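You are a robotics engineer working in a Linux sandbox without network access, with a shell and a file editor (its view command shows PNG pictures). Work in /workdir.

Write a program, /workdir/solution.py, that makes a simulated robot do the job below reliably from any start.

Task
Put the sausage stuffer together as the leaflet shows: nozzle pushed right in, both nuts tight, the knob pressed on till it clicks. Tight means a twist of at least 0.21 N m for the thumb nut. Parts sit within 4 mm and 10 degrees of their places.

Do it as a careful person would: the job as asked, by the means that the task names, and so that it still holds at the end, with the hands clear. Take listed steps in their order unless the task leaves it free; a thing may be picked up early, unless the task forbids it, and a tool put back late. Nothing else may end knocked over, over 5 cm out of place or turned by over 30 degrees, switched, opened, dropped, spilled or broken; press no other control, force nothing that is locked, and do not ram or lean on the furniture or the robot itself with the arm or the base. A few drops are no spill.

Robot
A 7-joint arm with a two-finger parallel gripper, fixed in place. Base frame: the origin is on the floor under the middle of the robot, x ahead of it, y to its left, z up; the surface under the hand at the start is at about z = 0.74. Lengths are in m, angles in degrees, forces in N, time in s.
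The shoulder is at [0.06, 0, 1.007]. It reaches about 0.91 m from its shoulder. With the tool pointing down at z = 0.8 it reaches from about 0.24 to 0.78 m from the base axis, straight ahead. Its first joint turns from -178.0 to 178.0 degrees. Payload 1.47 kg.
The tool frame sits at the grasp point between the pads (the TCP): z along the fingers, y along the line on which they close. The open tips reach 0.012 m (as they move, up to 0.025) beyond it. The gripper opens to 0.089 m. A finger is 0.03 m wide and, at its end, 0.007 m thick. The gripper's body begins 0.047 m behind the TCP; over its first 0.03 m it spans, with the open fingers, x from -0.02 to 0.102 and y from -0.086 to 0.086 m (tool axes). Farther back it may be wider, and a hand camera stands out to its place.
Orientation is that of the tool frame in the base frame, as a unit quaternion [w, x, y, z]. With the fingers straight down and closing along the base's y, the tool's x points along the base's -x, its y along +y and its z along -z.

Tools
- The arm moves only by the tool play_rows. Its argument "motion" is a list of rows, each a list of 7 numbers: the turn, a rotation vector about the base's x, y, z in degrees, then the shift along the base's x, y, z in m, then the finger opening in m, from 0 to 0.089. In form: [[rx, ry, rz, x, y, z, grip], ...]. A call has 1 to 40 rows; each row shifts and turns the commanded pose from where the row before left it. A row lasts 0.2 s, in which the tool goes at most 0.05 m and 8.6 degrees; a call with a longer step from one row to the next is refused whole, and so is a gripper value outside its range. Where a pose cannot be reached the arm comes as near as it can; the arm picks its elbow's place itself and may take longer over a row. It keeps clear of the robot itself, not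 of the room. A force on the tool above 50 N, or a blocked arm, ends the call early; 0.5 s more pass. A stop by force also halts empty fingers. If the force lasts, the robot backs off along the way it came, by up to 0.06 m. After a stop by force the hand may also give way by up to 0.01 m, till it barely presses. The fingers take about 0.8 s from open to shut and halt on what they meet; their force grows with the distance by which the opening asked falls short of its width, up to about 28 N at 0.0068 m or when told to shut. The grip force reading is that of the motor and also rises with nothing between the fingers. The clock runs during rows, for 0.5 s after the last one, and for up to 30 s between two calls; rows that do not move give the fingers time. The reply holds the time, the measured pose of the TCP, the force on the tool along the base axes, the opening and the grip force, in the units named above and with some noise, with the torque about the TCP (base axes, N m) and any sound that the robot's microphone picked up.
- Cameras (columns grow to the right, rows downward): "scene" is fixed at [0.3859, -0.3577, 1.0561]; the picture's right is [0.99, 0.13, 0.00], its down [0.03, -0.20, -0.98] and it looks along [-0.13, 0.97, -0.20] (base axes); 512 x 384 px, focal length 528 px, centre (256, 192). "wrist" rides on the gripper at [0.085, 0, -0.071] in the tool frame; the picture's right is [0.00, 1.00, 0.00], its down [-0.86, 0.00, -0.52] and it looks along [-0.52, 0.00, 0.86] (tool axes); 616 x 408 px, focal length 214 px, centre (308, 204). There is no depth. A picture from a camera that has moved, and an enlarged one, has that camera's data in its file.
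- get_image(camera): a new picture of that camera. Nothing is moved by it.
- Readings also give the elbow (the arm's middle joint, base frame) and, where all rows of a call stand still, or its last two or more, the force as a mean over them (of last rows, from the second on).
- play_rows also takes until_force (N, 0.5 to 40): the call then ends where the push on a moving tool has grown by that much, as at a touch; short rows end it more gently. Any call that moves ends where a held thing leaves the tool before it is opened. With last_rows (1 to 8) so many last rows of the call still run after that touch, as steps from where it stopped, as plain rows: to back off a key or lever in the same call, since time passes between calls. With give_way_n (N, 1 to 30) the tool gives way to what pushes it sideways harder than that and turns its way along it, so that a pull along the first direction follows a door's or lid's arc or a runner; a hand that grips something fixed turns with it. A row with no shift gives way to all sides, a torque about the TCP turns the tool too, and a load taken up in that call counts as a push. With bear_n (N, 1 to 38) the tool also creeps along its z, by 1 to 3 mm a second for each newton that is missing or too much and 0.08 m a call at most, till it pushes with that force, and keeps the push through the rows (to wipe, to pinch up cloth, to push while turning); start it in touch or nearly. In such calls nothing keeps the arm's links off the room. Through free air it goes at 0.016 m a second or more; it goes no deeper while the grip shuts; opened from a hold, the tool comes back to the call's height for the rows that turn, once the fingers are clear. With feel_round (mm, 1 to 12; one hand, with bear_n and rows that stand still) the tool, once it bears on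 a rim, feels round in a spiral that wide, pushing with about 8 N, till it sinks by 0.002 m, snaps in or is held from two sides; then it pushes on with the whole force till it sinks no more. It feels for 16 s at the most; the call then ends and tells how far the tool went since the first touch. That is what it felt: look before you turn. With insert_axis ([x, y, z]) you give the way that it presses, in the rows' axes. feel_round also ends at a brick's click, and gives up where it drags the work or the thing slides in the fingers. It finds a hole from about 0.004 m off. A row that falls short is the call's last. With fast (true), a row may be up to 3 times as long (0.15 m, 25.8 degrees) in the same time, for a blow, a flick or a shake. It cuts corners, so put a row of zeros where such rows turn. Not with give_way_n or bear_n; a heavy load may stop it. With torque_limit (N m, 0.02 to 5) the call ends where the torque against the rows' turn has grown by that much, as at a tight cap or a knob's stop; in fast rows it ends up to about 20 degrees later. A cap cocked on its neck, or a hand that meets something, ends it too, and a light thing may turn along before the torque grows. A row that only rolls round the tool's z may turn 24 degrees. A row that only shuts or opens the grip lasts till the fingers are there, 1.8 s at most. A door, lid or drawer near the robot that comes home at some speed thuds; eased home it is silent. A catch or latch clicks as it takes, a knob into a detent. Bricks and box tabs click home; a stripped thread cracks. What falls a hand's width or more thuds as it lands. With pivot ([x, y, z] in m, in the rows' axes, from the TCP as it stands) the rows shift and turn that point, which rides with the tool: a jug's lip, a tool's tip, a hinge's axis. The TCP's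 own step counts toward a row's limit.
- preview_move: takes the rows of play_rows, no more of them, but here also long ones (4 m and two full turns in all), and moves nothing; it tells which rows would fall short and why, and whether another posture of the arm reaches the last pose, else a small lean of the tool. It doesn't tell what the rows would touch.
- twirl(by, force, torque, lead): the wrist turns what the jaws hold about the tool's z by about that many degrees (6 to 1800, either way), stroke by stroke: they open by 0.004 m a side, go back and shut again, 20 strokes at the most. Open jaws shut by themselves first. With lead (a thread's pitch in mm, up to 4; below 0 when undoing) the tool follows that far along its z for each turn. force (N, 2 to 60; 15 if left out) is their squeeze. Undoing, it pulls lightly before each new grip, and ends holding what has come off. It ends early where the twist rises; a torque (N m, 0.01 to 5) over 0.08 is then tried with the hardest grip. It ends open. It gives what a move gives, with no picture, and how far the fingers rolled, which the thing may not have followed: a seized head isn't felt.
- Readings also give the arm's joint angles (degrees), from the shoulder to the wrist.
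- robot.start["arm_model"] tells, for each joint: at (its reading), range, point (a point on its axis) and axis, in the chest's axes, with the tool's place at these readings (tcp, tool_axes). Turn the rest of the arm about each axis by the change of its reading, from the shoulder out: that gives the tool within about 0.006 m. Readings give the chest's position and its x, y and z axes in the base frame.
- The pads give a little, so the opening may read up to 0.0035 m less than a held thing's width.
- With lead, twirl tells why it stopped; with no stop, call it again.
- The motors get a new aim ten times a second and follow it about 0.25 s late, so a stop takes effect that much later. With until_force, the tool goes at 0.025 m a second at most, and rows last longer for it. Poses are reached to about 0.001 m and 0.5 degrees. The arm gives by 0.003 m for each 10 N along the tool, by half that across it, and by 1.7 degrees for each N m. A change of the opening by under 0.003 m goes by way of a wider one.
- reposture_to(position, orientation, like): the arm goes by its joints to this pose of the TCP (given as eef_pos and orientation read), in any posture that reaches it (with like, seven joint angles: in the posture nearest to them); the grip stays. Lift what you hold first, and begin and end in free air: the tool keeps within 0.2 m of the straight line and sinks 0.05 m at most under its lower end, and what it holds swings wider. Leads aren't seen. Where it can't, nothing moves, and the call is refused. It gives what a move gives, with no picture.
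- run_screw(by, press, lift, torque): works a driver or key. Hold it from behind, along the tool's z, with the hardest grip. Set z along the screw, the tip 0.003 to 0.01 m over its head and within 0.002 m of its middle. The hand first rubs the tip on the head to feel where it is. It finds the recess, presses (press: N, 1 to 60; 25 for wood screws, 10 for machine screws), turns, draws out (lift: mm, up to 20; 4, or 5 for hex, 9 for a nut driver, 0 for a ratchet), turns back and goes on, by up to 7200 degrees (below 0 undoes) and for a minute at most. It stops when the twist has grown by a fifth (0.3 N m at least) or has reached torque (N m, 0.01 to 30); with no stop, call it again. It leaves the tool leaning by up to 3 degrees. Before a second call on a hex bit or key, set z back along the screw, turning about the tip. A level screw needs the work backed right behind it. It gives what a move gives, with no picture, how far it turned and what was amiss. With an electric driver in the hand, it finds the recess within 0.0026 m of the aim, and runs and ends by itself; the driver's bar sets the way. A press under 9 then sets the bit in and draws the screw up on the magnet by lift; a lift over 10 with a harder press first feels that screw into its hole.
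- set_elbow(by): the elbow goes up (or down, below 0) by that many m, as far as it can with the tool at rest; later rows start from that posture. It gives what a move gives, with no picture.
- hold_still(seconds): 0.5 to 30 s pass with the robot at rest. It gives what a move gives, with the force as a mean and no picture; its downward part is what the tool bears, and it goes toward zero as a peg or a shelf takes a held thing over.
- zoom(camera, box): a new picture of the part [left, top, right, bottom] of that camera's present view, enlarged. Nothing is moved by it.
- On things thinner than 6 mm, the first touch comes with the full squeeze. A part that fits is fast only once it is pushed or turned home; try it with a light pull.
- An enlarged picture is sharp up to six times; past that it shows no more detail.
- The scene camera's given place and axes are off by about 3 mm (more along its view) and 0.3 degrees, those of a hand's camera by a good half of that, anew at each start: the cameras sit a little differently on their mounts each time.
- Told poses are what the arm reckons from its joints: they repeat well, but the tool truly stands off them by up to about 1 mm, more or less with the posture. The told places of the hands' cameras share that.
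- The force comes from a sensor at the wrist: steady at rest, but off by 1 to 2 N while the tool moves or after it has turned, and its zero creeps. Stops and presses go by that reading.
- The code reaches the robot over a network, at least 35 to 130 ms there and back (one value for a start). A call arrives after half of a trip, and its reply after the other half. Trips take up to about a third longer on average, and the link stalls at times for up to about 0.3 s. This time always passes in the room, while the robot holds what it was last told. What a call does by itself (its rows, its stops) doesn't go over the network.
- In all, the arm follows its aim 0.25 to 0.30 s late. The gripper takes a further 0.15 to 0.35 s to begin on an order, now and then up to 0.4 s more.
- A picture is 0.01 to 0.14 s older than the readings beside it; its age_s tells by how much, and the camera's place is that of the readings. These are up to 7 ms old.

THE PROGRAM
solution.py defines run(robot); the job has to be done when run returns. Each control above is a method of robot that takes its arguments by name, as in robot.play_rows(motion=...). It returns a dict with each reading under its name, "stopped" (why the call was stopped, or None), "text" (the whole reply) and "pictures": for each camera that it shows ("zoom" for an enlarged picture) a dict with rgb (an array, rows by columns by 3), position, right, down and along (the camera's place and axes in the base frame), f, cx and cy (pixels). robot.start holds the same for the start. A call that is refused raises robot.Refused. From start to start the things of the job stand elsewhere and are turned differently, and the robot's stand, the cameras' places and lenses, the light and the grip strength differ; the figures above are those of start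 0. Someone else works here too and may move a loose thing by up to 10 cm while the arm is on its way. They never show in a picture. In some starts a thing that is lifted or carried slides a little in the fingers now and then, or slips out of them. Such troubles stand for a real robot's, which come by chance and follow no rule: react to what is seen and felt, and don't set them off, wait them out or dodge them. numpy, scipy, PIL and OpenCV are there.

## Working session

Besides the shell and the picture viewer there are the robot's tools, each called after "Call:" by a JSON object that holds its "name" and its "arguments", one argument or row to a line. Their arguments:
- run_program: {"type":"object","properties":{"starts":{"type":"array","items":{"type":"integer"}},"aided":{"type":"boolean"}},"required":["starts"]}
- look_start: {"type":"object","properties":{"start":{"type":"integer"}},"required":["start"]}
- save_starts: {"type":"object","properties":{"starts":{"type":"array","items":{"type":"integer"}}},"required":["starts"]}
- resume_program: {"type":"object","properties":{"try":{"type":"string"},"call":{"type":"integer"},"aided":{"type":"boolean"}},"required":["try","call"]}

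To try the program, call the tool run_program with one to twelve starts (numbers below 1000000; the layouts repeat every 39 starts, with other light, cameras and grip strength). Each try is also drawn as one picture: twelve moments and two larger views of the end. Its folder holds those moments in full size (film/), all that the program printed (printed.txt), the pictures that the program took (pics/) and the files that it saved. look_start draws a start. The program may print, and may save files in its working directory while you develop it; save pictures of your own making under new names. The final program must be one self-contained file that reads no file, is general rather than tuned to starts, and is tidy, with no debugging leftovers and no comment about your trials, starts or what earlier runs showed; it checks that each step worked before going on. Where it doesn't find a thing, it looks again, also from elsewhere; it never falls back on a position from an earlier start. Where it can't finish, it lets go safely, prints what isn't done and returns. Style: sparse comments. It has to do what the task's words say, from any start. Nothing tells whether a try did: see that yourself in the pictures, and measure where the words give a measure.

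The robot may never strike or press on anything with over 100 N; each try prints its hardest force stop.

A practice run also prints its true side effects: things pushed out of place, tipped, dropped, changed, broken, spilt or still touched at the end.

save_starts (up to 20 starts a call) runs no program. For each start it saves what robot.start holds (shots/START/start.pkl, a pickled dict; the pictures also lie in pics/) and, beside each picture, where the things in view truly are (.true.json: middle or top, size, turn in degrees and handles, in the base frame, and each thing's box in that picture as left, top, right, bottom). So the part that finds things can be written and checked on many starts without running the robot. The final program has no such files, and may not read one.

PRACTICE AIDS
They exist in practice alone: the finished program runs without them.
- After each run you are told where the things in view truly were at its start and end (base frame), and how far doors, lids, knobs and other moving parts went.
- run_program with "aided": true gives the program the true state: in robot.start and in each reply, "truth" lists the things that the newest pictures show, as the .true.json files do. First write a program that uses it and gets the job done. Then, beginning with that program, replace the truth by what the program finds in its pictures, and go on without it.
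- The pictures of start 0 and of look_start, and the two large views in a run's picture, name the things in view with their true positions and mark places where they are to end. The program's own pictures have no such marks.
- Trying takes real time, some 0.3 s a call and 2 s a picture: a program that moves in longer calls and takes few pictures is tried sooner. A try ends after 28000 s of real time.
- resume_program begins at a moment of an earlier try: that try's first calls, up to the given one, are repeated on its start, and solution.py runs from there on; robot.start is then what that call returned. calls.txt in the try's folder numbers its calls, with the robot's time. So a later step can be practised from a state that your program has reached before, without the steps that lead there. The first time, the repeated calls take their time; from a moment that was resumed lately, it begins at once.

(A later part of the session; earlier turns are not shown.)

```bash
cd /workdir; cat src/e_plan.py
```

```text
# ---------------------------------------------------------------- planning

CRUISE, CLEAR = 0.975, 1.06
LEANS = (0, 10, -10, 20, -20, 30, -30, 45, -45, 60, -60)
ANY_TURN = tuple(range(0, 360, 15))


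class Seat(NamedTuple):
    """Where a part goes: its pose on a base, how deep it slides in along its z, and equally good turns about a pivot.

    makeshift: the part only has to be got there somehow, the way up that it is.
    """
    base: Thing
    offset: np.ndarray
    depth: float = 0
    turns: tuple = ANY_TURN
    pivot: np.ndarray = np.zeros(3)
    makeshift: bool = False

    @property
    def pose(self):
        return self.base.pose @ self.offset

    @property
    def way(self):
        return self.pose[:3, 2] if self.depth else Z

    def turned(self, spin):
        return self._replace(offset=turn(Z * spin, apply(self.offset, self.pivot)) @ self.offset, turns=(0,))


class Grip(NamedTuple):
    """A way to take a part, with the tool's lean where it is set down and how far it will drop there."""
    pick: np.ndarray
    width: float
    lean: float
    drop: float
    cost: float


class Plan(NamedTuple):
    pick: np.ndarray
    width: float
    opening: float
    seat: Seat


def facing(pose):
    """The bearing of a standing part's x axis or of a lying part's z axis."""
    return np.where(abs(pose[..., 2, 2]) > 0.95, bearing(pose[..., :3, 0]), bearing(pose[..., :3, 2]))


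class Planner:
    """Chooses grips and routes that keep the hand and its load clear of everything on the bench."""

    def __init__(self, bench):
        self.bench = bench

    def path(self, stops, bodies, obstacles, margin, floor):
        """Tool poses by way of these stations, no higher than need be. bodies: what moves, in the tool frame."""
        stations = []
        for first, last in zip(stops, stops[1:]):
            sweep, length = last - first, np.linalg.norm((at_station(last) - at_station(first))[:2, 3])
            stations += [*np.linspace(first, last, int(max(length / 0.02, abs(sweep[1] + sweep[3]) / 8, abs(sweep[4]) / 6)) + 2)]
        stations = np.array(stations)
        needs = [self.bench.rise([Thing(body.name, body.shape, pose @ body.pose) for body in bodies], obstacles, margin, margin)
                 for pose in at_station(stations)]
        heights = np.maximum(stations[:, 2] + needs, max(min(stops[0][2], stops[-1][2]), floor))
        apart = abs(np.arange(len(heights))[:, None] - np.arange(len(heights)))
        heights = (heights - 0.025 * np.maximum(apart - 1, 0)).max(1)
        stations[:, 2] = np.minimum(np.maximum.accumulate(heights), np.maximum.accumulate(heights[::-1])[::-1])
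        return at_station(stations)

    def detours(self, start, goal):
        """Lists of stations by which to go along the board instead of straight."""
        board, ends = self.bench.board.pose, np.array([station(start), station(goal)])
        for lane in np.arange(-0.12, 0.13, 0.03):
            corners = apply(board, apply(inverse(board), np.array([start, goal])[:, :3, 3]) * X + Y * lane)
            first, last = (np.c_[np.tile(corner[:2], (2, 1)), ends[:, 2:]] for corner in station(tool_pose(corners, [0, 0])))
            yield from ([corner] for corner in (*first, *last))
            yield from ([first[i], last[j]] for i, j in ((0, 0), (0, 1), (1, 1)))

    def hazard(self, poses, load):
        """How long the load is carried how high; that counts most near the table's front edge."""
        rows = np.maximum(np.linalg.norm(np.diff(poses[:, :3, 3], axis=0), axis=1) / 0.025,
                          turn_between(poses[1:], poses[:-1]) / 8)
        points = np.array([apply(inverse(self.bench.board.pose) @ pose, load.points) for pose in poses])
        harm = (points[..., 2].min(1) + 0.005) * np.interp(points[..., 1].mean(1), (-0.15, 0.05, 0.11, 0.15), (5, 1, 1, 2))
        return rows @ (harm[1:] + harm[:-1])

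    def route(self, start, goal, opening, load=None, hold=None, lowest=0, thorough=False):
        """Tool poses from start to goal; None if the arm cannot do it. thorough: seek the lowest way for the load."""
        first, last = station(start), station(goal)
        if np.linalg.norm(difference(start, goal)[1][:2]) < 0.012 and turn_between(start, goal) < 8:
            return [goal]
        bodies = [hand_at(np.eye(4), opening)] + ([Thing('load', load.shape, hold)] if load else [])
        ways = [[], *(self.detours(start, goal) if thorough else [])]
        most_strain = max(1, posture(start)[1] + 0.05)
        for margin, floor in ((0.028, lowest), (0.02, 0), (0.013, 0), (0.007, 0))[bool(load):]:
            paths = (self.path([first, *way, last], bodies, self.bench.others(load), margin, floor) for way in ways)
            paths = [np.array([start, *poses, goal]) for poses in paths if posture(poses)[1].max() < most_strain]
            if paths:
                return [*min(paths, key=lambda poses: thorough and self.hazard(poses, bodies[-1]))[1:]]
        return None

    def home(self, pose, hang=0):
        """An easy upright pose high over the given one, with room under it for a load that hangs that far."""
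        return self.lookout(pose[:3, 3], CLEAR + hang, np.clip(station(pose)[3], -100, 100))

    def hover(self, part, pick, opening):
        """The pose over the pick with the finger tips just above the part."""
        return raised(pick, part.points[:, 2].max() + 0.02 - hand_at(pick, opening).points[:, 2].min())

    def grips(self, part, tilt):
        """The proper grips on the part that let it be set down at the tilt."""
        axis, upright = part.pose[:3, 2], abs(part.pose[2, 2]) > 0.95
        azimuths = bearing(part.pose[:3, 0 if part.oblong else 2]) + np.array([0, 180])
        if part.oblong and abs(part.pose[2, 1]) > 0.3:
            return
        if not part.oblong and abs(axis[2]) > 0.99:
            azimuths = ANY_TURN
        alongs = (0,) if upright or part is self.bench.nozzle else np.array([0, 5, -5, 10, -10]) * MM
        corners = hand_shape(round(part.width / MM)).edges[:, 0]
        reach = finger_reach(part.width)
        for held, azimuth in product(part.held[:1] if upright else part.held, azimuths):
            line = apply(part.pose, np.outer(np.linspace(*held, 12), Z))
            slope = np.degrees(np.arctan2(axis @ heading(azimuth), axis[2]))
            for swung, lean in product({round(wrap(slope - tilt), 3), round(wrap(slope + tilt), 3)}, LEANS):
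                righting = abs(swung) > 15
                if abs(lean + swung) > 64 or abs(lean) > 45 and not righting:
                    continue
                new_up = Z @ turn(heading(azimuth - 90) * swung)[:3, :3]
                for along, drop in product(alongs, (0, 5 * MM)[:1 + righting]):
                    pose = tool_pose(line.mean(0) + axis * along, azimuth, lean) @ shift(Z * (0.02 - reach))
                    if righting:
                        low = (part.points @ new_up).min() - (apply(pose, corners) @ new_up).min()
                        pose = shift(new_up * max(low + 2 * MM - drop, 0)) @ pose
                    points = apply(pose, corners)
                    pose = raised(pose, max((self.bench.ground(points, 2 * MM, 2 * MM) + 2.5 * MM - points[:, 2]).max(), 0))
                    x, _, z = apply(inverse(pose), line).T
                    covered = ((abs(x) < 0.014) & (z < reach - 1.5 * MM)).mean() * np.ptp(held)
                    off_balance = abs(held.mean() - part.held[-1].mean())
                    if covered > 4.5 * MM:
                        yield Grip(pose, part.width, lean + swung, drop,
                                   2 * ramp(covered, 10 * MM, 4 * MM) + 20 * (abs(along) + off_balance) + 100 * drop)

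    def pinches(self, part):
        """Grips on any two opposite spots of the part that the fingers can get at."""
        points, found = thin(part.points, 900), []
        frames = tool_pose(points.mean(0), facing(part.pose) + np.array(ANY_TURN)[:, None], LEANS[:9]).reshape(-1, 4, 4)
        for frame in frames[posture(frames)[1] < 1]:
            (x, y, z), lean = apply(inverse(frame), points).T, station(frame)[4]
            for middle, tip in product(np.arange(x.min(), x.max(), 0.004), np.arange(z.min() + 0.004, z.max(), 0.003)[:14]):
                cover = np.minimum(0.015 - abs(x - middle), tip - z)
                low, high = y[cover > -MM].min(initial=1), y[cover > -MM].max(initial=-1)
                left, right = (np.nonzero((cover > 3 * MM) & (abs(y - side) < 0.7 * MM))[0] for side in (low, high))
                if 0.01 < high - low < 0.07 and len(left) and len(right):
                    skew = np.hypot(x[left, None] - x[right], z[left, None] - z[right]).min() / (high - low)
                    pose = frame @ shift([middle, (low + high) / 2, tip - finger_reach(high - low)])
                    cost = (8 * skew + 30 * np.hypot(x[left].mean(), (low + high) / 2)
                            + 3 * ramp(min(cover[left].max(), cover[right].max()), 9 * MM, 3 * MM))
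                    found += [Grip(pose, high - low, lean, 0, cost)] * int(skew < 0.4)
        obstacles = self.bench.others(part)
        return islice((grip for grip in sorted(found, key=lambda grip: grip.cost + 0.03 * abs(grip.lean))
                       if self.bench.rise([hand_at(grip.pick, grip.width + 0.01)], [], 2 * MM, 1.5 * MM) <= 0
                       and self.room([grip.pick], grip.width, obstacles, part)[1]), 200)

    def room(self, tools, width, obstacles, load=None):
        """The cost of how near the open hand comes to the obstacles, and the opening to use."""
        for cost, spare, margin in ((0, 20, 12), (0.5, 16, 7), (1.5, 10, 3)):
            opening = min(width + spare * MM, WIDE_OPEN)
            if all(self.bench.rise([hand_at(tool, opening)], obstacles, margin * MM, 0.5 * MM) <= 0 for tool in tools) \
                    and (load is None or self.bench.rise([hand_at(tools[0], opening)], [load], MM, 0.5 * MM) <= 0):
                return cost, opening
        return np.inf, None

    def plan(self, part, seats, tool):
        """The best way to bring the part to one of the seats, or None. tool: where the hand is now."""
        grips = seats and list(self.pinches(part) if seats[0].makeshift else
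                               self.grips(part, angle_between(seats[0].pose[:3, 2], Z)))
        if not grips:
            return None
        picks, widths, leans, drops, costs = (np.array(column) for column in zip(*grips))
        holds = inverse(picks) @ part.pose
        hovers = np.array([self.hover(part, grip.pick, grip.width) for grip in grips])
        strain = np.maximum(posture(picks)[1], posture(hovers)[1])
        costs = costs + np.where(strain < 1, 2 * strain ** 2, np.inf) + 0.03 * (abs(station(picks)[:, 4]) + abs(leans))
        costs += 0.001 * (abs(station(picks)[:, 3] - station(tool)[3]) + 1.5 * abs(station(picks)[:, 3]))
        costs -= 0.7 * (turn_between(hovers, tool) < 6) * (np.linalg.norm((hovers - tool)[:, :3, 3], axis=1) < 0.01)
        costs += sum(3 * (turn_between(picks, missed) < 35) for missed in part.missed_grips)
        if part is self.bench.barrel:
            costs += 2 * ramp(angle_between(picks[:, :3, 0] * [1, 1, 0], -part.pose[:3, 1]), 90, 150)

        spots = [seat.turned(spin) for seat in seats for spin in seat.turns]
        targets = np.array([spot.pose for spot in spots])
        azimuths = facing(targets) - facing(tool_pose(np.zeros(3), 0, leans) @ holds)[:, None]
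        places = tool_pose(np.zeros(3), azimuths, leans[:, None])
        places[..., :3, 3] = targets[:, :3, 3] - (places @ holds[:, None])[..., :3, 3]
        places[..., 2, 3] += drops[:, None]
        entries = places.copy()
        entries[..., :3, 3] += seats[0].way * (seats[0].depth + 0.015)
        strain = np.maximum(posture(places)[1], posture(entries)[1])
        costs = costs[:, None] + np.where(strain < 1, 2 * strain ** 2, np.inf)
        costs += 0.001 * (abs(station(places)[..., 3] - station(picks)[:, 3:4]) + abs(station(places)[..., 3]))
        costs += np.linalg.norm(targets[:, :3, 3] - part.centre, axis=1)

        obstacles = self.bench.others(part)
        loose = self.bench.loose(part) if seats[0].depth else obstacles
        at_pick, best, best_cost, tests, routes = {}, None, np.inf, 0, 0
        for i, j in zip(*np.unravel_index(np.argsort(costs, axis=None), costs.shape)):
            if costs[i, j] >= best_cost or tests > 500 or routes > 25:
                break
            if i not in at_pick:
                at_pick[i] = self.room([picks[i]], widths[i], obstacles, part)
                if at_pick[i][1] and not self.route(self.home(hovers[i]), hovers[i], at_pick[i][1]):
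                    at_pick[i] = np.inf, None
            cost, opening = costs[i, j] + at_pick[i][0], at_pick[i][1]
            if cost >= best_cost:
                continue
            tests += 1
            cost += self.room([places[i, j], entries[i, j]], widths[i], obstacles)[0]
            loads = [Thing('load', part.shape, pose @ holds[i]) for pose in (places[i, j], entries[i, j])]
            if cost >= best_cost or self.bench.rise(loads, loose, 8 * MM, -2 * MM) > 0:
                continue
            routes += 1
            if self.route(picks[i], entries[i, j], widths[i], part, holds[i]):
                seat = spots[j]._replace(offset=inverse(spots[j].base.pose) @ raised(loads[0].pose, -drops[i]))
                best, best_cost = Plan(picks[i], widths[i], opening, seat), cost
        return best

    def feasible(self, part, seats, tool, cleared):
        """Whether there would be a plan with the cleared parts out of the way."""
        poses = [other.pose for other in cleared]
        for other in cleared:
            other.pose = None
        plan = self.plan(part, seats, tool)
        for other, pose in zip(cleared, poses):
            other.pose = pose
        return plan is not None

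    def corridor(self):
        """Points along the way by which the nozzle comes in."""
        return apply(self.bench.frame.pose, np.outer(np.linspace(0.05, 0.165, 12), -Y))

    def parking(self, part, tilt=None, avoid=()):
        """Free seats on the board for the part at the given tilt, or else just as it lies."""
        board, middle = self.bench.board, part.bulk.bounds[0]
        rotation = part.pose if tilt is None else turn(X * tilt) @ turn(Z * 90 * (tilt > 0))
        rotation = shift(-apply(rotation, middle)) @ rotation
        outline = apply(rotation, part.shape.points)
        extent = np.hypot(outline[:, 0], outline[:, 1]).max()
        taken = np.concatenate([self.corridor(), *(thing.points[::3] for thing in (*self.bench.others(part), *avoid))])
        choices = []
        for x in np.arange(-0.39, 0.4, 0.03):
            for y in np.arange(-0.09, 0.1, 0.03):
                spot = apply(board.pose, np.array([x, y, 0]))
                gap = np.linalg.norm((taken - spot)[:, :2], axis=1).min() - min(extent, 0.06)
                radius = np.linalg.norm((spot - SHOULDER)[:2])
                if gap > 0.02 and abs(y) + extent < 0.15 and abs(x) + extent < 0.43:
                    cost = np.linalg.norm(spot - part.centre) + 8 * max(0.07 - gap, 0) + 3 * max(abs(radius - 0.45) - 0.09, 0)
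                    choices.append((cost, x, y))
        return [Seat(board, shift([x, y, -outline[:, 2].min()]) @ rotation, pivot=middle, makeshift=tilt is None)
                for _, x, y in sorted(choices)[:12:2]]

    def stages(self, part, seats, tool):
        """Seats on the board from which the part, left the way up that it is, can be brought to the seats."""
        now, found = part.pose, []
        for seat, spin in product(self.parking(part, part.resting_tilt)[:3], range(0, 360, 30)):
            part.pose = seat.turned(spin).pose
            if len(found) < 8 and self.feasible(part, seats, tool, self.bench.loose(part)):
                found.append(seat.turned(spin))
        part.pose = now
        return found

    def within_grasp(self, part, obstacles):
        return any(posture(pose)[1] < 1 and self.room([pose], part.width, obstacles)[0] < 1
                   for pose, *_ in self.grips(part, part.resting_tilt))

    def slides(self, part):
        """Shifts by which the part can slide, those that end most in the open first."""
        bench, points, choices = self.bench, thin(part.points, 300), []
        obstacles = bench.others(part)
        cloud = np.concatenate([thing.points for thing in obstacles])
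        for way in heading(np.array(ANY_TURN) + facing(part.pose)):
            rolling = (not part.level) * np.linalg.norm(np.cross(way, part.pose[:3, 2]))
            for by in np.outer(np.arange(0.01, 0.16, 0.01), way):
                if min(thing.gaps(points + by).min() for thing in (bench.board, *obstacles)) < -3 * MM:
                    break
                room = min(np.linalg.norm((cloud - part.centre - by)[:, :2], axis=1).min(), 0.08)
                edge = max(abs(apply(inverse(bench.board.pose), part.centre + by)[1]) - 0.09, 0)
                if by @ way > 0.025:
                    choices.append((by @ way * (1 + 2 * rolling) - 3 * room + 4 * edge, *by))
        return np.array(sorted(choices)).reshape(-1, 4)[::2, 1:]

    def drag(self, part):
        """A pose for the shut fingers on top of the part and a shift that draws it into the open; or None."""
        if np.ptp(part.points[:, 2]) > 0.07:
            return None
        obstacles, corners = self.bench.others(part), hand_shape(0).edges[:, 0]
        length = part.pose[:3, :3] @ (np.ptp(part.shape.points, axis=0) * (X if part.oblong else Z))

        def free(pose):
            return posture(pose)[1] < 1 and self.bench.rise([hand_at(pose, 0)], obstacles, 3 * MM, 2 * MM) <= 0

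        starts = []
        for lean, along, azimuth in product(LEANS[:9], (0, 0.3, -0.3), ANY_TURN[::2]):
            pose = tool_pose(np.zeros(3), azimuth + facing(part.pose), lean)
            points = apply(pose, corners)
            pose = shift(part.centre + along * length - points[points[:, 2] < points[:, 2].min() + MM].mean(0)) @ pose
            pose = raised(pose, self.bench.rise([hand_at(pose, 0)], [part], 0, 0))
            starts += [pose] * int(free(pose))
        for by, start in product(self.slides(part), starts):
            hover = self.hover(part, start, 0)
            if all(free(shift(by * share) @ start) for share in np.linspace(1, 0.1, 8)) and self.route(self.home(hover), hover, 0):
                return start, by
        return None

    def lookout(self, point, height, side, lean=0):
        """A pose over the point, or as near to that as the arm comes with ease."""
        radius, direction = station(tool_pose(point, 0))[:2]
        height = max([height] + [thing.points[:, 2].max() + 0.045 for thing in self.bench.others()])
        detours = sorted(np.arange(-0.4, 0.3, 0.02), key=abs)
        poses = at_station(np.array([(radius + detour, direction, height, side, lean) for detour in detours]))
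        return poses[np.argmax(posture(poses)[1] < 0.6)]
```

```bash
cd /workdir; head -300 src/f_job.py
```

```text
# ---------------------------------------------------------------- the job

TIGHTENING = 0.3
THREAD_PITCH = 1.25
TWIRL_SIDE = 120


class Job:
    def __init__(self, robot):
        self.arm, self.bench = Arm(robot), Bench()
        self.planner = Planner(self.bench)
        self.load = None        # the part in the fingers
        self.hold = None        # its pose in the tool frame
        self.span = None        # its width between the pads
        self.imprint = None     # how it looked when it was gripped
        self.frame_lost = True

    # ------------------------------------------------------------ moving

    def route(self, start, goal):
        if self.load:
            return self.planner.route(start, goal, self.span, self.load, self.hold, thorough=True)
        return self.planner.route(start, goal, self.arm.opening, lowest=CRUISE)

    def home(self, pose):
        return self.planner.home(pose, apply(self.hold, self.load.shape.points)[:, 2].max() if self.load else 0)

    def go(self, goal):
        """Takes the hand toward goal, straight or else high over everything; True if it arrived."""
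        arm = self.arm
        legs = [self.route(arm.aim, goal)]
        if None in legs:
            stops = arm.aim, self.home(arm.aim), self.home(goal), goal
            legs = [self.route(*ends) for ends in zip(stops, stops[1:])]
        if None in legs:
            raise Upset('there is no free way')
        arm.follow(sum(legs, []), 0.025 if self.load else 0.045, rest=1)
        return np.linalg.norm(difference(arm.pose, goal)[1]) < 6 * MM

    def travel(self, goal):
        """Goes to goal. If the elbow has wandered to the side, it is first brought back up in free air."""
        arm = self.arm
        arm.raise_elbow()
        if (self.load or arm.elbow_swing < 60) and self.go(goal):
            return
        home = self.home(arm.aim)
        self.go(home)
        arm.repose(home)
        if not self.go(goal):
            raise Upset('the hand did not arrive')

    def withdraw(self):
        """Sets down what the fingers still hold, opens them a little and goes straight up."""
        arm = self.arm
        if self.load:
            self.load.pose = self.load = None
            with suppress(Upset):
                arm.feel(Z * (TABLE_TOP - arm.aim[2, 3]))
        if arm.opening == 0:
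            with suppress(Upset):
                arm.grip(arm.width + 0.012)
        with suppress(Upset):
            rises = np.arange(0, CLEAR - arm.aim[2, 3], 0.005)
            arm.nudge(Z * max((rise for rise in rises if posture(raised(arm.aim, rise))[1] < 1), default=0), 0.02)

    # ------------------------------------------------------------ looking

    def views_round(self, points, margin, sides):
        """Pictures of the points from above, with the camera on each of these sides."""
        arm, views = self.arm, []
        for side in sorted(sides, reverse=bool(station(arm.aim)[3] > 0)):
            self.travel(self.planner.lookout(np.reshape(points, (-1, 3)).mean(0), CRUISE, side))
            if arm.opening < WIDE_OPEN:
                arm.grip(WIDE_OPEN)
            views.append(arm.look(points, margin))
        return views

    def overlook(self, x, height, turned):
        """Takes the camera over the board, x from its middle."""
        board = self.bench.board.pose
        spot = apply(board, np.array([x, -0.04, 0]))
        side = wrap(bearing(board[:3, 1]) - bearing(spot - SHOULDER))
        self.travel(self.planner.lookout(spot, height, np.clip(side + turned, -130, 130), 15))

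    def find_board(self):
        arm = self.arm
        arm.repose(self.planner.lookout(arm.pose[:3, 3], 1.08, 0))
        views = [arm.wrist_view, arm.scene_view]
        for direction in (0, 60, -60):
            if self.bench.find_board(views):
                return
            arm.repose(self.planner.lookout(SHOULDER + heading(direction) * 0.45, 1.12, 0, 15))
            views.append(arm.look())
        if not self.bench.find_board(views):
            raise Failure('the board is not to be seen')

    def find_frame(self):
        """Finds the frame and, while it is bare, calibrates the hand's camera on it."""
        bench, frame = self.bench, self.bench.frame
        for part in (frame, *bench.built()):
            part.pose = None
        for x in (0, -0.15, 0.15):
            self.overlook(x, 1.05, 0)
            views = [self.arm.look()]
            bench.find_board(views)
            score, pose = next(bench.search(frame, views), (0, None))
            if score > FOUND:
                break
        else:
            raise Failure('the frame is not to be seen')
        frame.pose = pose
        views = self.views_round(frame.points, 0, (-110, 0, 110))
        bench.sharpen(frame, views, True)
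        frame.pose = max((frame.pose, frame.pose @ turn(Z * 180)),
                         key=lambda pose: likeness(COLLAR_BACK, pose, views, [], 1.5 * MM)[0][0])
        fit(frame, views, [], ON_BENCH, COARSE, calibrate=not bench.built())
        for part in bench.built():
            part.pose = part.seat.pose
        self.frame_lost = bench.score(frame, views)[0] < FOUND
        report(frame, f'found {bench.score(frame, views)[0]:.2f} mount {np.round(views[0].mount[:3, 3] * 1000, 1)}')
        if self.frame_lost:
            raise Upset('the frame is not where it was')

    def locate(self, wary):
        """Searches the bench, from more and more sides, for whatever is lost."""
        arm, bench = self.arm, self.bench
        if bench.board.pose is None:
            self.find_board()
        if self.frame_lost:
            self.find_frame()
        for height, turned, stops in ((1.05, 0, (0.25, 0, -0.25)), (1.0, 70, (-0.3, -0.1, 0.1, 0.3)),
                                      (1.0, -70, (0.3, 0.1, -0.1, -0.3))):
            if all(part.pose is not None for part in bench.parts):
                return
            views = []
            for x in stops:
                self.overlook(x, height, turned)
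                corners = [(x + dx, dy, dz) for dx in (-0.22, 0.22) for dy in (-0.19, 0.16) for dz in (0, 0.08)]
                views.append(arm.look(apply(bench.board.pose, np.array(corners))))
            fit(bench.board, views, bench.others(), (0, 0, 1, 0.01, 0.01, 0), COARSE)
            for part in bench.parts:
                if part.pose is None:
                    self.identify(part, views, wary or part is bench.barrel)
            if bench.cradle.pose is None and bench.nozzle.pose is not None:
                nozzle = bench.nozzle.pose
                bench.cradle.pose = shift(nozzle[:3, 3]) @ turn(Z * (facing(nozzle) + 90)) @ turn(X * 90)
        lost = [part.name for part in bench.parts if part.pose is None]
        if lost:
            raise Failure('not to be seen: ' + ', '.join(lost))

    def identify(self, part, views, wary):
        """Takes a closer look at the spots where the pictures may show the part, and settles on the best."""
        studied, best = [], (0, None, [])
        for score, pose in self.bench.search(part, views):
            part.pose, part.views = pose, []
            report(part, f'candidate {score:.2f}')
            if score > 0.6 and abs(part.tilt - part.tilts[0]) < 5 and self.bench.on_board(part) and not wary:
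                return
            if all(np.linalg.norm(part.centre - centre) > 0.015 for centre in studied):
                studied.append(part.centre)
                best = max(best, (self.study(part), part.pose, part.views), key=lambda entry: entry[0])
            part.pose = None
            if best[0] > part.enough or len(studied) == 5:
                break
        _, part.pose, part.views = best

    def study(self, part):
        """Works out from two sides how the part lies and returns the score, 0 if it is not there."""
        centre = apply(part.pose, part.bulk.bounds[0])
        part.views = self.views_round(centre, part.radius + 0.02, (-80, 80))
        score, part.pose = self.bench.match(part, part.views, centre, 10 * part.grain, (*part.tilts, *part.leanings))
        report(part, f'studied {score:.2f}')
        if score < LIKELY:
            score, part.pose = 0, None
        return score

    def refit(self, part, least=HINT):
        """Corrects a loose part's pose by a close picture."""
        bench, before = self.bench, part.pose
        view = self.arm.look(part.points, 4 * MM)
        views, slack = ([view], ON_BENCH) if part.level else ([*part.views, view], ANY_WAY)
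        fit(part, views, bench.others(part), slack, COARSE)
        if part is bench.barrel:
            bench.find_spout([*part.views, view], range(-20, 21, 2))
            fit(part, views, bench.others(part), slack, FINE[1:])
        moved = np.linalg.norm(part.centre - apply(before, part.middle))
        report(part, f'refit {bench.score(part, [view])[0]:.2f} moved {moved * 1000:.1f}')
        if bench.score(part, [view])[0] < np.interp(moved / MM, (2, 6, 8), (least, FOUND, 1)) and not self.study(part):
            raise Upset(f'the {part.name} is not where it was')

    def check_surroundings(self, part):
        """Makes sure that the things round the part still stand where they were seen."""
        bench, view = self.bench, self.arm.look()
        for other in (bench.frame, *bench.loose(part)):
            score, share = bench.score(other, [view], grain=4 * MM)
            if np.linalg.norm(other.centre - part.centre) < 0.25 and share > 0.6 and score < HINT:
                log('   missing', other.name, round(score, 2), round(share, 2))
                self.frame_lost = other is bench.frame
                if self.frame_lost or not self.study(other):
                    raise Upset(f'the {other.name} is not where it was')

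    def refit_assembly(self, views):
        """Corrects the pose of all that is built so far."""
        bench, frame = self.bench, self.bench.frame
        if bench.score(frame, views)[1] < 0.1:
            return
        fit(frame, views, bench.others(), (0, 0, 2, 3 * MM, 3 * MM, 0),
            riders=[part for part in bench.built() if part is not bench.nozzle])
        score, share = bench.score(frame, views)
        report(frame, f'assembly {score:.2f} {share:.2f}')
        if share > 0.4 and score < HINT:
            self.frame_lost = True
            raise Upset('the frame is not where it was')

    def look_at_load(self):
        self.load.pose = self.arm.pose @ self.hold
        return self.arm.look(self.load.points, 0.012)

    def check_hold(self):
        """Follows the part if it has slid in the fingers."""
        arm, load = self.arm, self.load
        if arm.width < self.span - 6 * MM:
            raise Slip(f'the {load.name} is out of the fingers')
        view = self.look_at_load()
        load.pose = self.imprint.track(load.pose, view)
        log('   hold', load.name, round(self.imprint.support(load.pose, view), 2), *[np.round(v * k, 1) for v, k in zip(difference(self.hold, inverse(arm.pose) @ load.pose), (1, 1000))])
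        report(load, 'held')
        self.hold = inverse(arm.pose) @ load.pose

    # ------------------------------------------------------------ handling

    def choose(self, part, seats):
        """A plan to bring the part to a seat, after moving aside what stands in the way."""
        planner, tool = self.planner, self.arm.aim
        chosen = planner.plan(part, seats, tool)
        blockers = sorted(self.bench.loose(part), key=lambda other: -np.linalg.norm(other.centre - part.centre))
        if not chosen and planner.feasible(part, seats, tool, blockers):
            for other in list(blockers):
                if planner.feasible(part, seats, tool, [blocker for blocker in blockers if blocker is not other]):
                    blockers.remove(other)
            for other in blockers:
                self.park(other, [part])
            chosen = planner.plan(part, seats, tool)
        if not chosen:
            self.dislodge(part)
            raise Upset(f'the {part.name} could not be taken where it lay')
        return chosen

    def dislodge(self, part):
        """Lifts or drags the part into the open, if it can. Afterwards it has to be found anew."""
        arm, seats = self.arm, self.planner.parking(part)
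        if self.planner.plan(part, seats, arm.aim):
            self.carry(part, seats)
        elif drag := self.planner.drag(part):
            start, by = drag
            arm.grip(0)
            self.travel(self.planner.hover(part, start, 0))
            if arm.feel(difference(arm.aim, start)[1] - Z * 5 * MM, 4, 0.002):
                arm.follow([arm.aim] * 3 + [shift(by) @ arm.aim], 0.004, bear_n=TOUCH, until_force=2.5 * TOUCH)
            arm.nudge(Z * 0.04)
        part.pose = None

    def take(self, part, seats):
        """Grips the part in a way that suits one of the seats, and returns that seat."""
        arm, planner = self.arm, self.planner
        plan, steady = self.choose(part, seats), False
        for approach in range(4):
            arm.opening = min(arm.opening, plan.opening)
            self.travel(planner.hover(part, plan.pick, plan.opening))
            if arm.opening < plan.opening:
                arm.grip(plan.opening)
            before = part.centre
            self.refit(part, 0.4 * HINT if steady else HINT)
            steady = np.linalg.norm(part.centre - before) < 3 * MM
            if approach == 0:
                self.check_surroundings(part)
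            plan = self.choose(part, seats)
            hover = planner.hover(part, plan.pick, plan.opening)
            spin, slide = difference(arm.aim, hover)
            if np.linalg.norm(slide) < 0.01 and np.linalg.norm(spin) < 8:
                break
        else:
            raise Upset(f'the {part.name} does not keep still')
        arm.opening = plan.opening
        arm.follow([hover], 0.015, rest=2)
        part.missed_grips.append(plan.pick)
        if arm.feel(difference(hover, plan.pick)[1]) and arm.pose[2, 3] > plan.pick[2, 3] + 2 * MM:
            part.pose = None
            raise Upset(f'the fingers met something on the way to the {part.name}')
        arm.grip(0)
        if abs(arm.width - plan.width) > (7 if plan.seat.makeshift else 4) * MM:
            part.pose = None
            raise Upset(f'the fingers missed the {part.name}')
        self.load, self.hold, self.span = part, inverse(arm.pose) @ part.pose, plan.width
        if not plan.seat.makeshift:
            self.hold = self.centred(part, self.hold)
        part.views = []
        self.imprint = Imprint(part, self.look_at_load())
```

```bash
cd /workdir; tail -n +301 src/f_job.py; cat src/z_dev.py; cat e7.py
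```

```text
        report(part, f'gripped, {len(self.imprint.rows)} edges')
        return plan.seat

    @staticmethod
    def centred(part, hold):
        """The part's pose in the tool frame once the pads have squared it up."""
        middle = Z * np.clip(apply(inverse(hold), Z * 0.01)[2], part.held.min(), part.held.max())
        for axis in (2, 0)[:1 + part.oblong]:
            squared = swing(hold[:3, axis], hold[:3, axis] * [1, 0, 1])
            hold = shift(apply(hold, middle)) @ squared @ shift(-apply(hold, middle)) @ hold
        return shift(-Y * apply(hold, middle)[1]) @ hold

    def entry(self, seat, gap):
        """The tool pose with the load that far before the seat's mouth."""
        return shift(seat.way * (seat.depth + gap)) @ seat.pose @ inverse(self.hold)

    def offset(self, seat):
        return difference(seat.pose, self.arm.pose @ self.hold)[1]

    def shortfall(self, seat):
        return self.offset(seat) @ seat.way

    def over(self, seat):
        return np.linalg.norm(np.cross(self.offset(seat), seat.way)) < 8 * MM

    def lift(self, seat):
        """Takes the load up a little or, if it is at the seat, squares it up and draws it back."""
        arm, load = self.arm, self.load
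        if not self.over(seat):
            return arm.nudge(Z * 0.03, 0.008)
        pose = arm.pose @ self.hold
        squared = swing(pose[:3, 2], seat.pose[:3, 2])[:3, :3] @ pose[:3, :3]
        cocked = np.radians(angle_between(pose[:3, 2], seat.pose[:3, 2]))
        if seat.depth and 0.03 < cocked < 0.4:
            pose[:3, :3], pose[:3, 3] = squared, pose[:3, 3] + seat.way * cocked * np.hypot(*load.shape.points.T[:2]).max()
            arm.follow([pose @ inverse(self.hold)], 0.001, until_force=2 * TOUCH)
        if arm.feel(seat.way * max(seat.depth + 0.015 - self.shortfall(seat), 0.005), 2 * TOUCH):
            raise Jam(f'the {load.name} is stuck')

    def slide_in(self, seat):
        """Pushes the load toward its seat, feeling round for the way in wherever it catches."""
        arm, caught = self.arm, np.inf
        while True:
            arm.feel(-seat.way * (self.shortfall(seat) + 6 * MM), stride=0.002 if seat.way[2] > 0.9 else 0.001)
            log('   short', self.load.name, round(self.shortfall(seat) * 1000, 1))
            if not seat.depth or not 2.5 * MM < self.shortfall(seat) < caught - 2 * MM:
                return
            caught = self.shortfall(seat)
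            arm.play(np.zeros((2, 6)), bear_n=10, feel_round=3, insert_axis=(-seat.way).tolist())

    def insert(self, seat):
        """Brings the load to the seat and puts it in."""
        arm, bench = self.arm, self.bench
        self.travel(self.entry(seat, 0.015))
        for _ in range(3):
            self.check_hold()
            if seat.depth:
                views = [arm.look(apply(seat.pose, Z * seat.depth), max(self.load.radius, 0.05))]
                self.refit_assembly(views)
                if seat.base is not bench.frame:
                    fit(seat.base, views, bench.others(), (0, 0, 0, 0.5 * MM, 0.5 * MM, 0), FINE[1:])
                report(seat.base, 'as base')
            arm.place_exactly(self.entry(seat, 0.004 if seat.depth else 0.01))
            self.slide_in(seat)
            if self.shortfall(seat) > 2.5 * MM:
                self.check_hold()
            if self.shortfall(seat) < (3 * MM if seat.depth else 8 * MM):
                return
            self.lift(seat)
        raise Upset(f'the {self.load.name} does not go in')

    def release(self):
        arm, part, others = self.arm, self.load, self.bench.others(self.load)
        part.pose, self.load = arm.pose @ self.hold, None
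        arm.grip(self.planner.room([arm.pose], self.span, others)[1] or self.span + 0.01)
        top = max(thing.points[:, 2].max() for thing in (part, *others)
                  if np.linalg.norm((thing.centre - part.centre)[:2]) < 0.01)
        arm.nudge(Z * (top + 0.015 - arm.hand.points[:, 2].min()))

    def carry(self, part, seats):
        """Moves the part to one of the seats and returns that seat. If it cannot, it puts the part back."""
        seat, board = self.take(part, seats), self.bench.board
        origin = Seat(board, inverse(board.pose) @ part.pose)
        try:
            self.lift(seat)
            self.check_hold()
            self.insert(seat)
        except Slip:
            part.pose, part.missed_grips, self.load = None, [], None
            if not seat.depth or not self.over(seat):
                raise
            self.withdraw()
            part.pose = seat.pose
            return seat
        except Jam as jam:
            print(f'letting go: {jam}')
        except Upset:
            self.lift(seat)
            self.insert(origin)
            self.release()
            self.settle(part, origin)
            raise
        self.release()
        part.missed_grips = []
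        return seat

    def bring(self, part, seats):
        """Carries the part to a seat, by way of another spot if no one grip will do."""
        if not self.planner.feasible(part, seats, self.arm.aim, self.bench.loose(part)):
            self.settle(part, self.carry(part, self.planner.stages(part, seats, self.arm.aim)))
        return self.carry(part, seats)

    def settle(self, part, seat):
        """Sees how a part that was set down on the board has come to rest."""
        part.pose = seat.pose
        if part.level and part is not self.bench.barrel:
            self.refit(part)
        elif not self.study(part):
            raise Upset(f'the {part.name} is not where it was put')

    def park(self, part, avoid=()):
        self.settle(part, self.carry(part, self.planner.parking(part, part.resting_tilt, avoid)))

    def make_room(self, part, seat):
        """Moves away the parts that could not be taken any more with this one in its seat."""
        bench = self.bench
        built = [*bench.others(*bench.loose()), Thing(part.name, part.shape, seat.pose)]
        for other in bench.loose(part):
            if np.linalg.norm(other.centre - bench.frame.centre) < 0.22 and not self.planner.within_grasp(other, built):
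                self.park(other)

    # ------------------------------------------------------------ the steps

    def verify(self, part, seat):
        """Checks from two sides that the part sits in its seat, and counts it as built in."""
        bench = self.bench
        views = part.views = self.views_round(part.points, 0.02, (-110, 110))
        self.refit_assembly(views)
        others, shifts = bench.others(part), np.outer(np.arange(-4 * MM, seat.depth + 4 * MM, MM), seat.way)
        scores, _ = likeness(part.shape, seat.pose, views, others, 1.5 * MM, shifts, 300)
        guesses = [Thing(part.name, part.shape, pose) for pose in (part.pose, shift(shifts[scores.argmax()]) @ seat.pose)]
        for guess in guesses:
            fit(guess, views, others, ANY_WAY, COARSE)
        part.pose = max((guess.pose for guess in guesses), key=lambda pose: bench.score(part, views, pose)[0])
        spin, slide = difference(seat.pose, part.pose)
        log('   verify', part.name, np.round(spin, 1), np.round(slide * 1000, 1), round(bench.score(part, views)[0], 2))
        report(part, 'verified')
        if bench.score(part, views)[0] < 0.8 * FOUND:
            part.pose = part.seat = None
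            raise Upset(f'the {part.name} is not to be seen in its place')
        if slide @ seat.way > 2.5 * MM or angle_between(part.pose[:3, 2], seat.way) > 8 \
                or part is bench.barrel and np.linalg.norm(spin) > 3:
            raise Upset(f'the {part.name} does not sit right')
        if seat.way[2] > 0.9:
            part.pose = seat.pose
            fit(part, views, others, (0, 0, 4, 2 * MM, 2 * MM, 0))
            report(part, 'seated')
        part.seat = seat

    def install(self, part, seat):
        self.make_room(part, seat)
        for tilt, beyond in ((90, 120), (0, 10)):
            if part.tilts[0] == 0 and part.tilt > beyond:
                self.settle(part, self.bring(part, self.planner.parking(part, tilt)))
        self.verify(part, self.bring(part, [seat]))

    def screw_on(self, nut, x):
        arm, frame = self.arm, self.bench.frame
        if not nut.seat:
            self.install(nut, Seat(frame, shift([x, 0, 146 * MM]), 7 * MM))
        spot = apply(frame.pose, np.array([x, 0, 170 * MM]))
        arm.opening = nut.width + 0.014
        self.travel(tool_pose(spot + Z * 0.035, bearing(spot - SHOULDER) + TWIRL_SIDE))
        if arm.feel(-Z * 0.035):
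            raise Upset(f'the fingers met something on the way to the {nut.name}')
        for _ in range(6):
            arm.call('twirl', by=1800, force=15, torque=TIGHTENING, lead=THREAD_PITCH)
            tight = 'rose to the torque' in arm.reading['text']
            arm.unwind(np.r_[arm.pose[:2, 3], spot[2]], TWIRL_SIDE)
            if tight:
                break
        arm.nudge(Z * 0.04)
        self.verify(nut, Seat(frame, shift([x, 0, 138 * MM]), 15 * MM))
        if not tight:
            raise Upset(f'the {nut.name} does not come tight')

    def press_on(self, knob):
        arm = self.arm
        if not knob.seat:
            arm.clicked = False
            self.install(knob, Seat(self.bench.piston, shift(Z * 157 * MM), 10 * MM))
        for force in (15, 25, 35):
            if not arm.clicked:
                top = apply(knob.pose, Z * 34 * MM)
                self.travel(tool_pose(top + Z * 0.045, bearing(top - SHOULDER)))
                arm.grip(0)
                arm.feel(-Z * 0.04, force, 0.001)
                arm.nudge(Z * 0.03)
        if not arm.clicked:
            raise Failure('the knob does not click')

    def steps(self):
        bench = self.bench
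        frame, barrel, piston = bench.frame, bench.barrel, bench.piston
        return [
            ('barrel in the frame', self.install, barrel, Seat(frame, shift(Z * 14 * MM), 14 * MM, (0,))),
            ('nozzle pushed in', self.install, bench.nozzle, Seat(barrel, OUTLET @ shift(Z * 33.5 * MM), 18 * MM, (0,))),
            ('piston in the barrel', self.install, piston, Seat(barrel, shift(Z * 4 * MM), 106 * MM)),
            ('crossbar on the posts', self.install, bench.crossbar, Seat(frame, shift(Z * 125 * MM), 60 * MM, (0, 180))),
            ('first nut tight', self.screw_on, bench.nuts[0], POST_X),
            ('second nut tight', self.screw_on, bench.nuts[1], -POST_X),
            ('stop ring on the rod', self.install, bench.ring, Seat(piston, shift(Z * 120 * MM), 47 * MM)),
            ('knob clicked on', self.press_on, bench.knob),
        ]

    def attempt(self, step, *arguments):
        for tries in range(8):
            try:
                self.locate(wary=tries > 0)
                return step(*arguments)
            except Upset as upset:
                print(f'trying again: {upset}')
                self.bench.mishap = self.arm.pose[:3, 3]
                self.withdraw()
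        raise Failure('a step went wrong too often')


def run(robot):
    job = Job(robot)
    steps = job.steps()
    try:
        while steps:
            log('STEP', steps[0][0])
            job.attempt(*steps[0][1:])
            steps.pop(0)
        print('The stuffer is put together.')
    except (Failure, robot.Refused) as reason:
        print(f'Stopped: {reason}. Not done: ' + ', '.join(step[0] for step in steps))
    job.withdraw()


# ======== development hooks (not part of the final program)
import pickle as _pk, time as _tm, sys as _sys
from PIL import Image as _Im
_LOG = open('log.txt', 'w', buffering=1)
def log(*a): print(*a, file=_LOG)
_N = [0]; _T0 = _tm.time(); _TRUTH = {}
def _note_truth(r):
    for t in r.get('truth') or []: pass
    if r.get('truth'): _TRUTH['now'] = r['truth']
class _Robot:
    def __init__(s, r):
        s.r = r; s.Refused = r.Refused; s.start = r.start; s.last = r.start; s.n = 0
        _note_truth(r.start)
    def __getattr__(s, name):
        def f(**k):
            r = getattr(s.r, name)(**k); s.n += 1; _note_truth(r)
            fr = _sys._getframe(1); names = []
            while fr and len(names) < 12:
                names.append(fr.f_code.co_name); fr = fr.f_back
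            who = '<'.join([n for n in names if n not in ('call', 'play', '<genexpr>', 'follow', '<listcomp>', 'run', '_run', '<module>', '_run_code', '_run_module_as_main')][:3])
            if name in ('get_image', 'zoom'):
                p = list(r['pictures'].values())[-1] if name == 'get_image' else r['pictures']['zoom']
                _pk.dump(dict(pic=p, pos=s.last['eef_pos'], quat=s.last['orientation'], grip=s.last['grip_width'], truth=r.get('truth'), camera=k['camera'], who=who, mount=_JOB[0].arm.wrist_view.mount.copy()), open(f'v{s.n:03d}.pkl', 'wb'))
                log(f'  #{s.n} pic {k["camera"]} f={p["f"]:.0f} {who}')
            elif 'eef_pos' in r:
                s.last = r
                extra = [l for l in r['text'].split('\n') if l.split(':')[0] not in ('time_s', 'eef_pos', 'orientation', 'contact_force', 'moment', 'grip_width', 'grip_force', 'joint angles', 'elbow', 'chest position', 'chest axes', "joints allow a turn about the tool's z of", 'mean force', 'stops so far') and l != r['stopped'] and l]
                log(f'  #{s.n} {who} t={r["time_s"]:.0f}/{_tm.time()-_T0:.0f} p={r["eef_pos"]} F={r["contact_force"]} g={r["grip_width"]} q={[round(x) for x in r["joint angles"]]}', (r['stopped'] or '')[:70], *extra)
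            return r
        return f
_JOB = []
_init = Job.__init__
def _init2(self, robot): _JOB.append(self); _init(self, robot)
Job.__init__ = _init2
_run = run
def run(robot):
    _run(_Robot(robot))
def report(part, tag):
    if part.pose is None: return log(f'   @ {part.name} {tag} none')
    tr = [t for t in _TRUTH.get('now', []) if t['name'].split()[-1] == part.name.split()[-1]]
    msg = f'   @ {part.name} {tag} c={np.round(part.centre * 1000, 1)} tilt={part.tilt:.1f} yaw={bearing(part.pose[:3, 0]):.1f}'
    if tr:
        t = min(tr, key=lambda t: np.linalg.norm(t['centre'] - part.centre))
        msg += f" ERR={np.round((part.centre - t['centre']) * 1000, 1)} true tilt={t['tilt']} yaw={t['yaw']}"
    log(msg)


# ======== drop test: lets each listed part go once on its way, skips the twirls
import os as _os, random as _rnd
_START = int(re.findall(r'start(\d+)', _os.getcwd())[-1]) if re.findall(r'start(\d+)', _os.getcwd()) else 0
_RNG = _rnd.Random(_START)
_DROPS = set(_RNG.sample(['barrel', 'nozzle', 'piston', 'crossbar', 'first nut', 'second nut', 'stop ring', 'knob'], 4))
_insert = Job.insert
def _insert2(self, seat):
    load, arm = self.load, self.arm
    if seat.depth and load.name in _DROPS:
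        _DROPS.discard(load.name)
        poses = self.route(arm.aim, self.entry(seat, 0.015))
        if poses:
            k = max(1, int(len(poses) * _RNG.uniform(0.1, 0.9)))
            arm.follow(poses[:k], 0.025)
            print('DROP', load.name, np.round(arm.pose[:3, 3], 3))
            log('DROP', load.name)
            arm.opening = min(load.width + 0.02, WIDE_OPEN)
            arm.follow(poses[k:k + 2], 0.025, rest=3)
            raise Slip('test drop')
    return _insert(self, seat)
Job.insert = _insert2
def _screw(self, nut, x):
    if not nut.seat:
        self.install(nut, Seat(self.bench.frame, shift([x, 0, 146 * MM]), 7 * MM))
Job.screw_on = _screw
```

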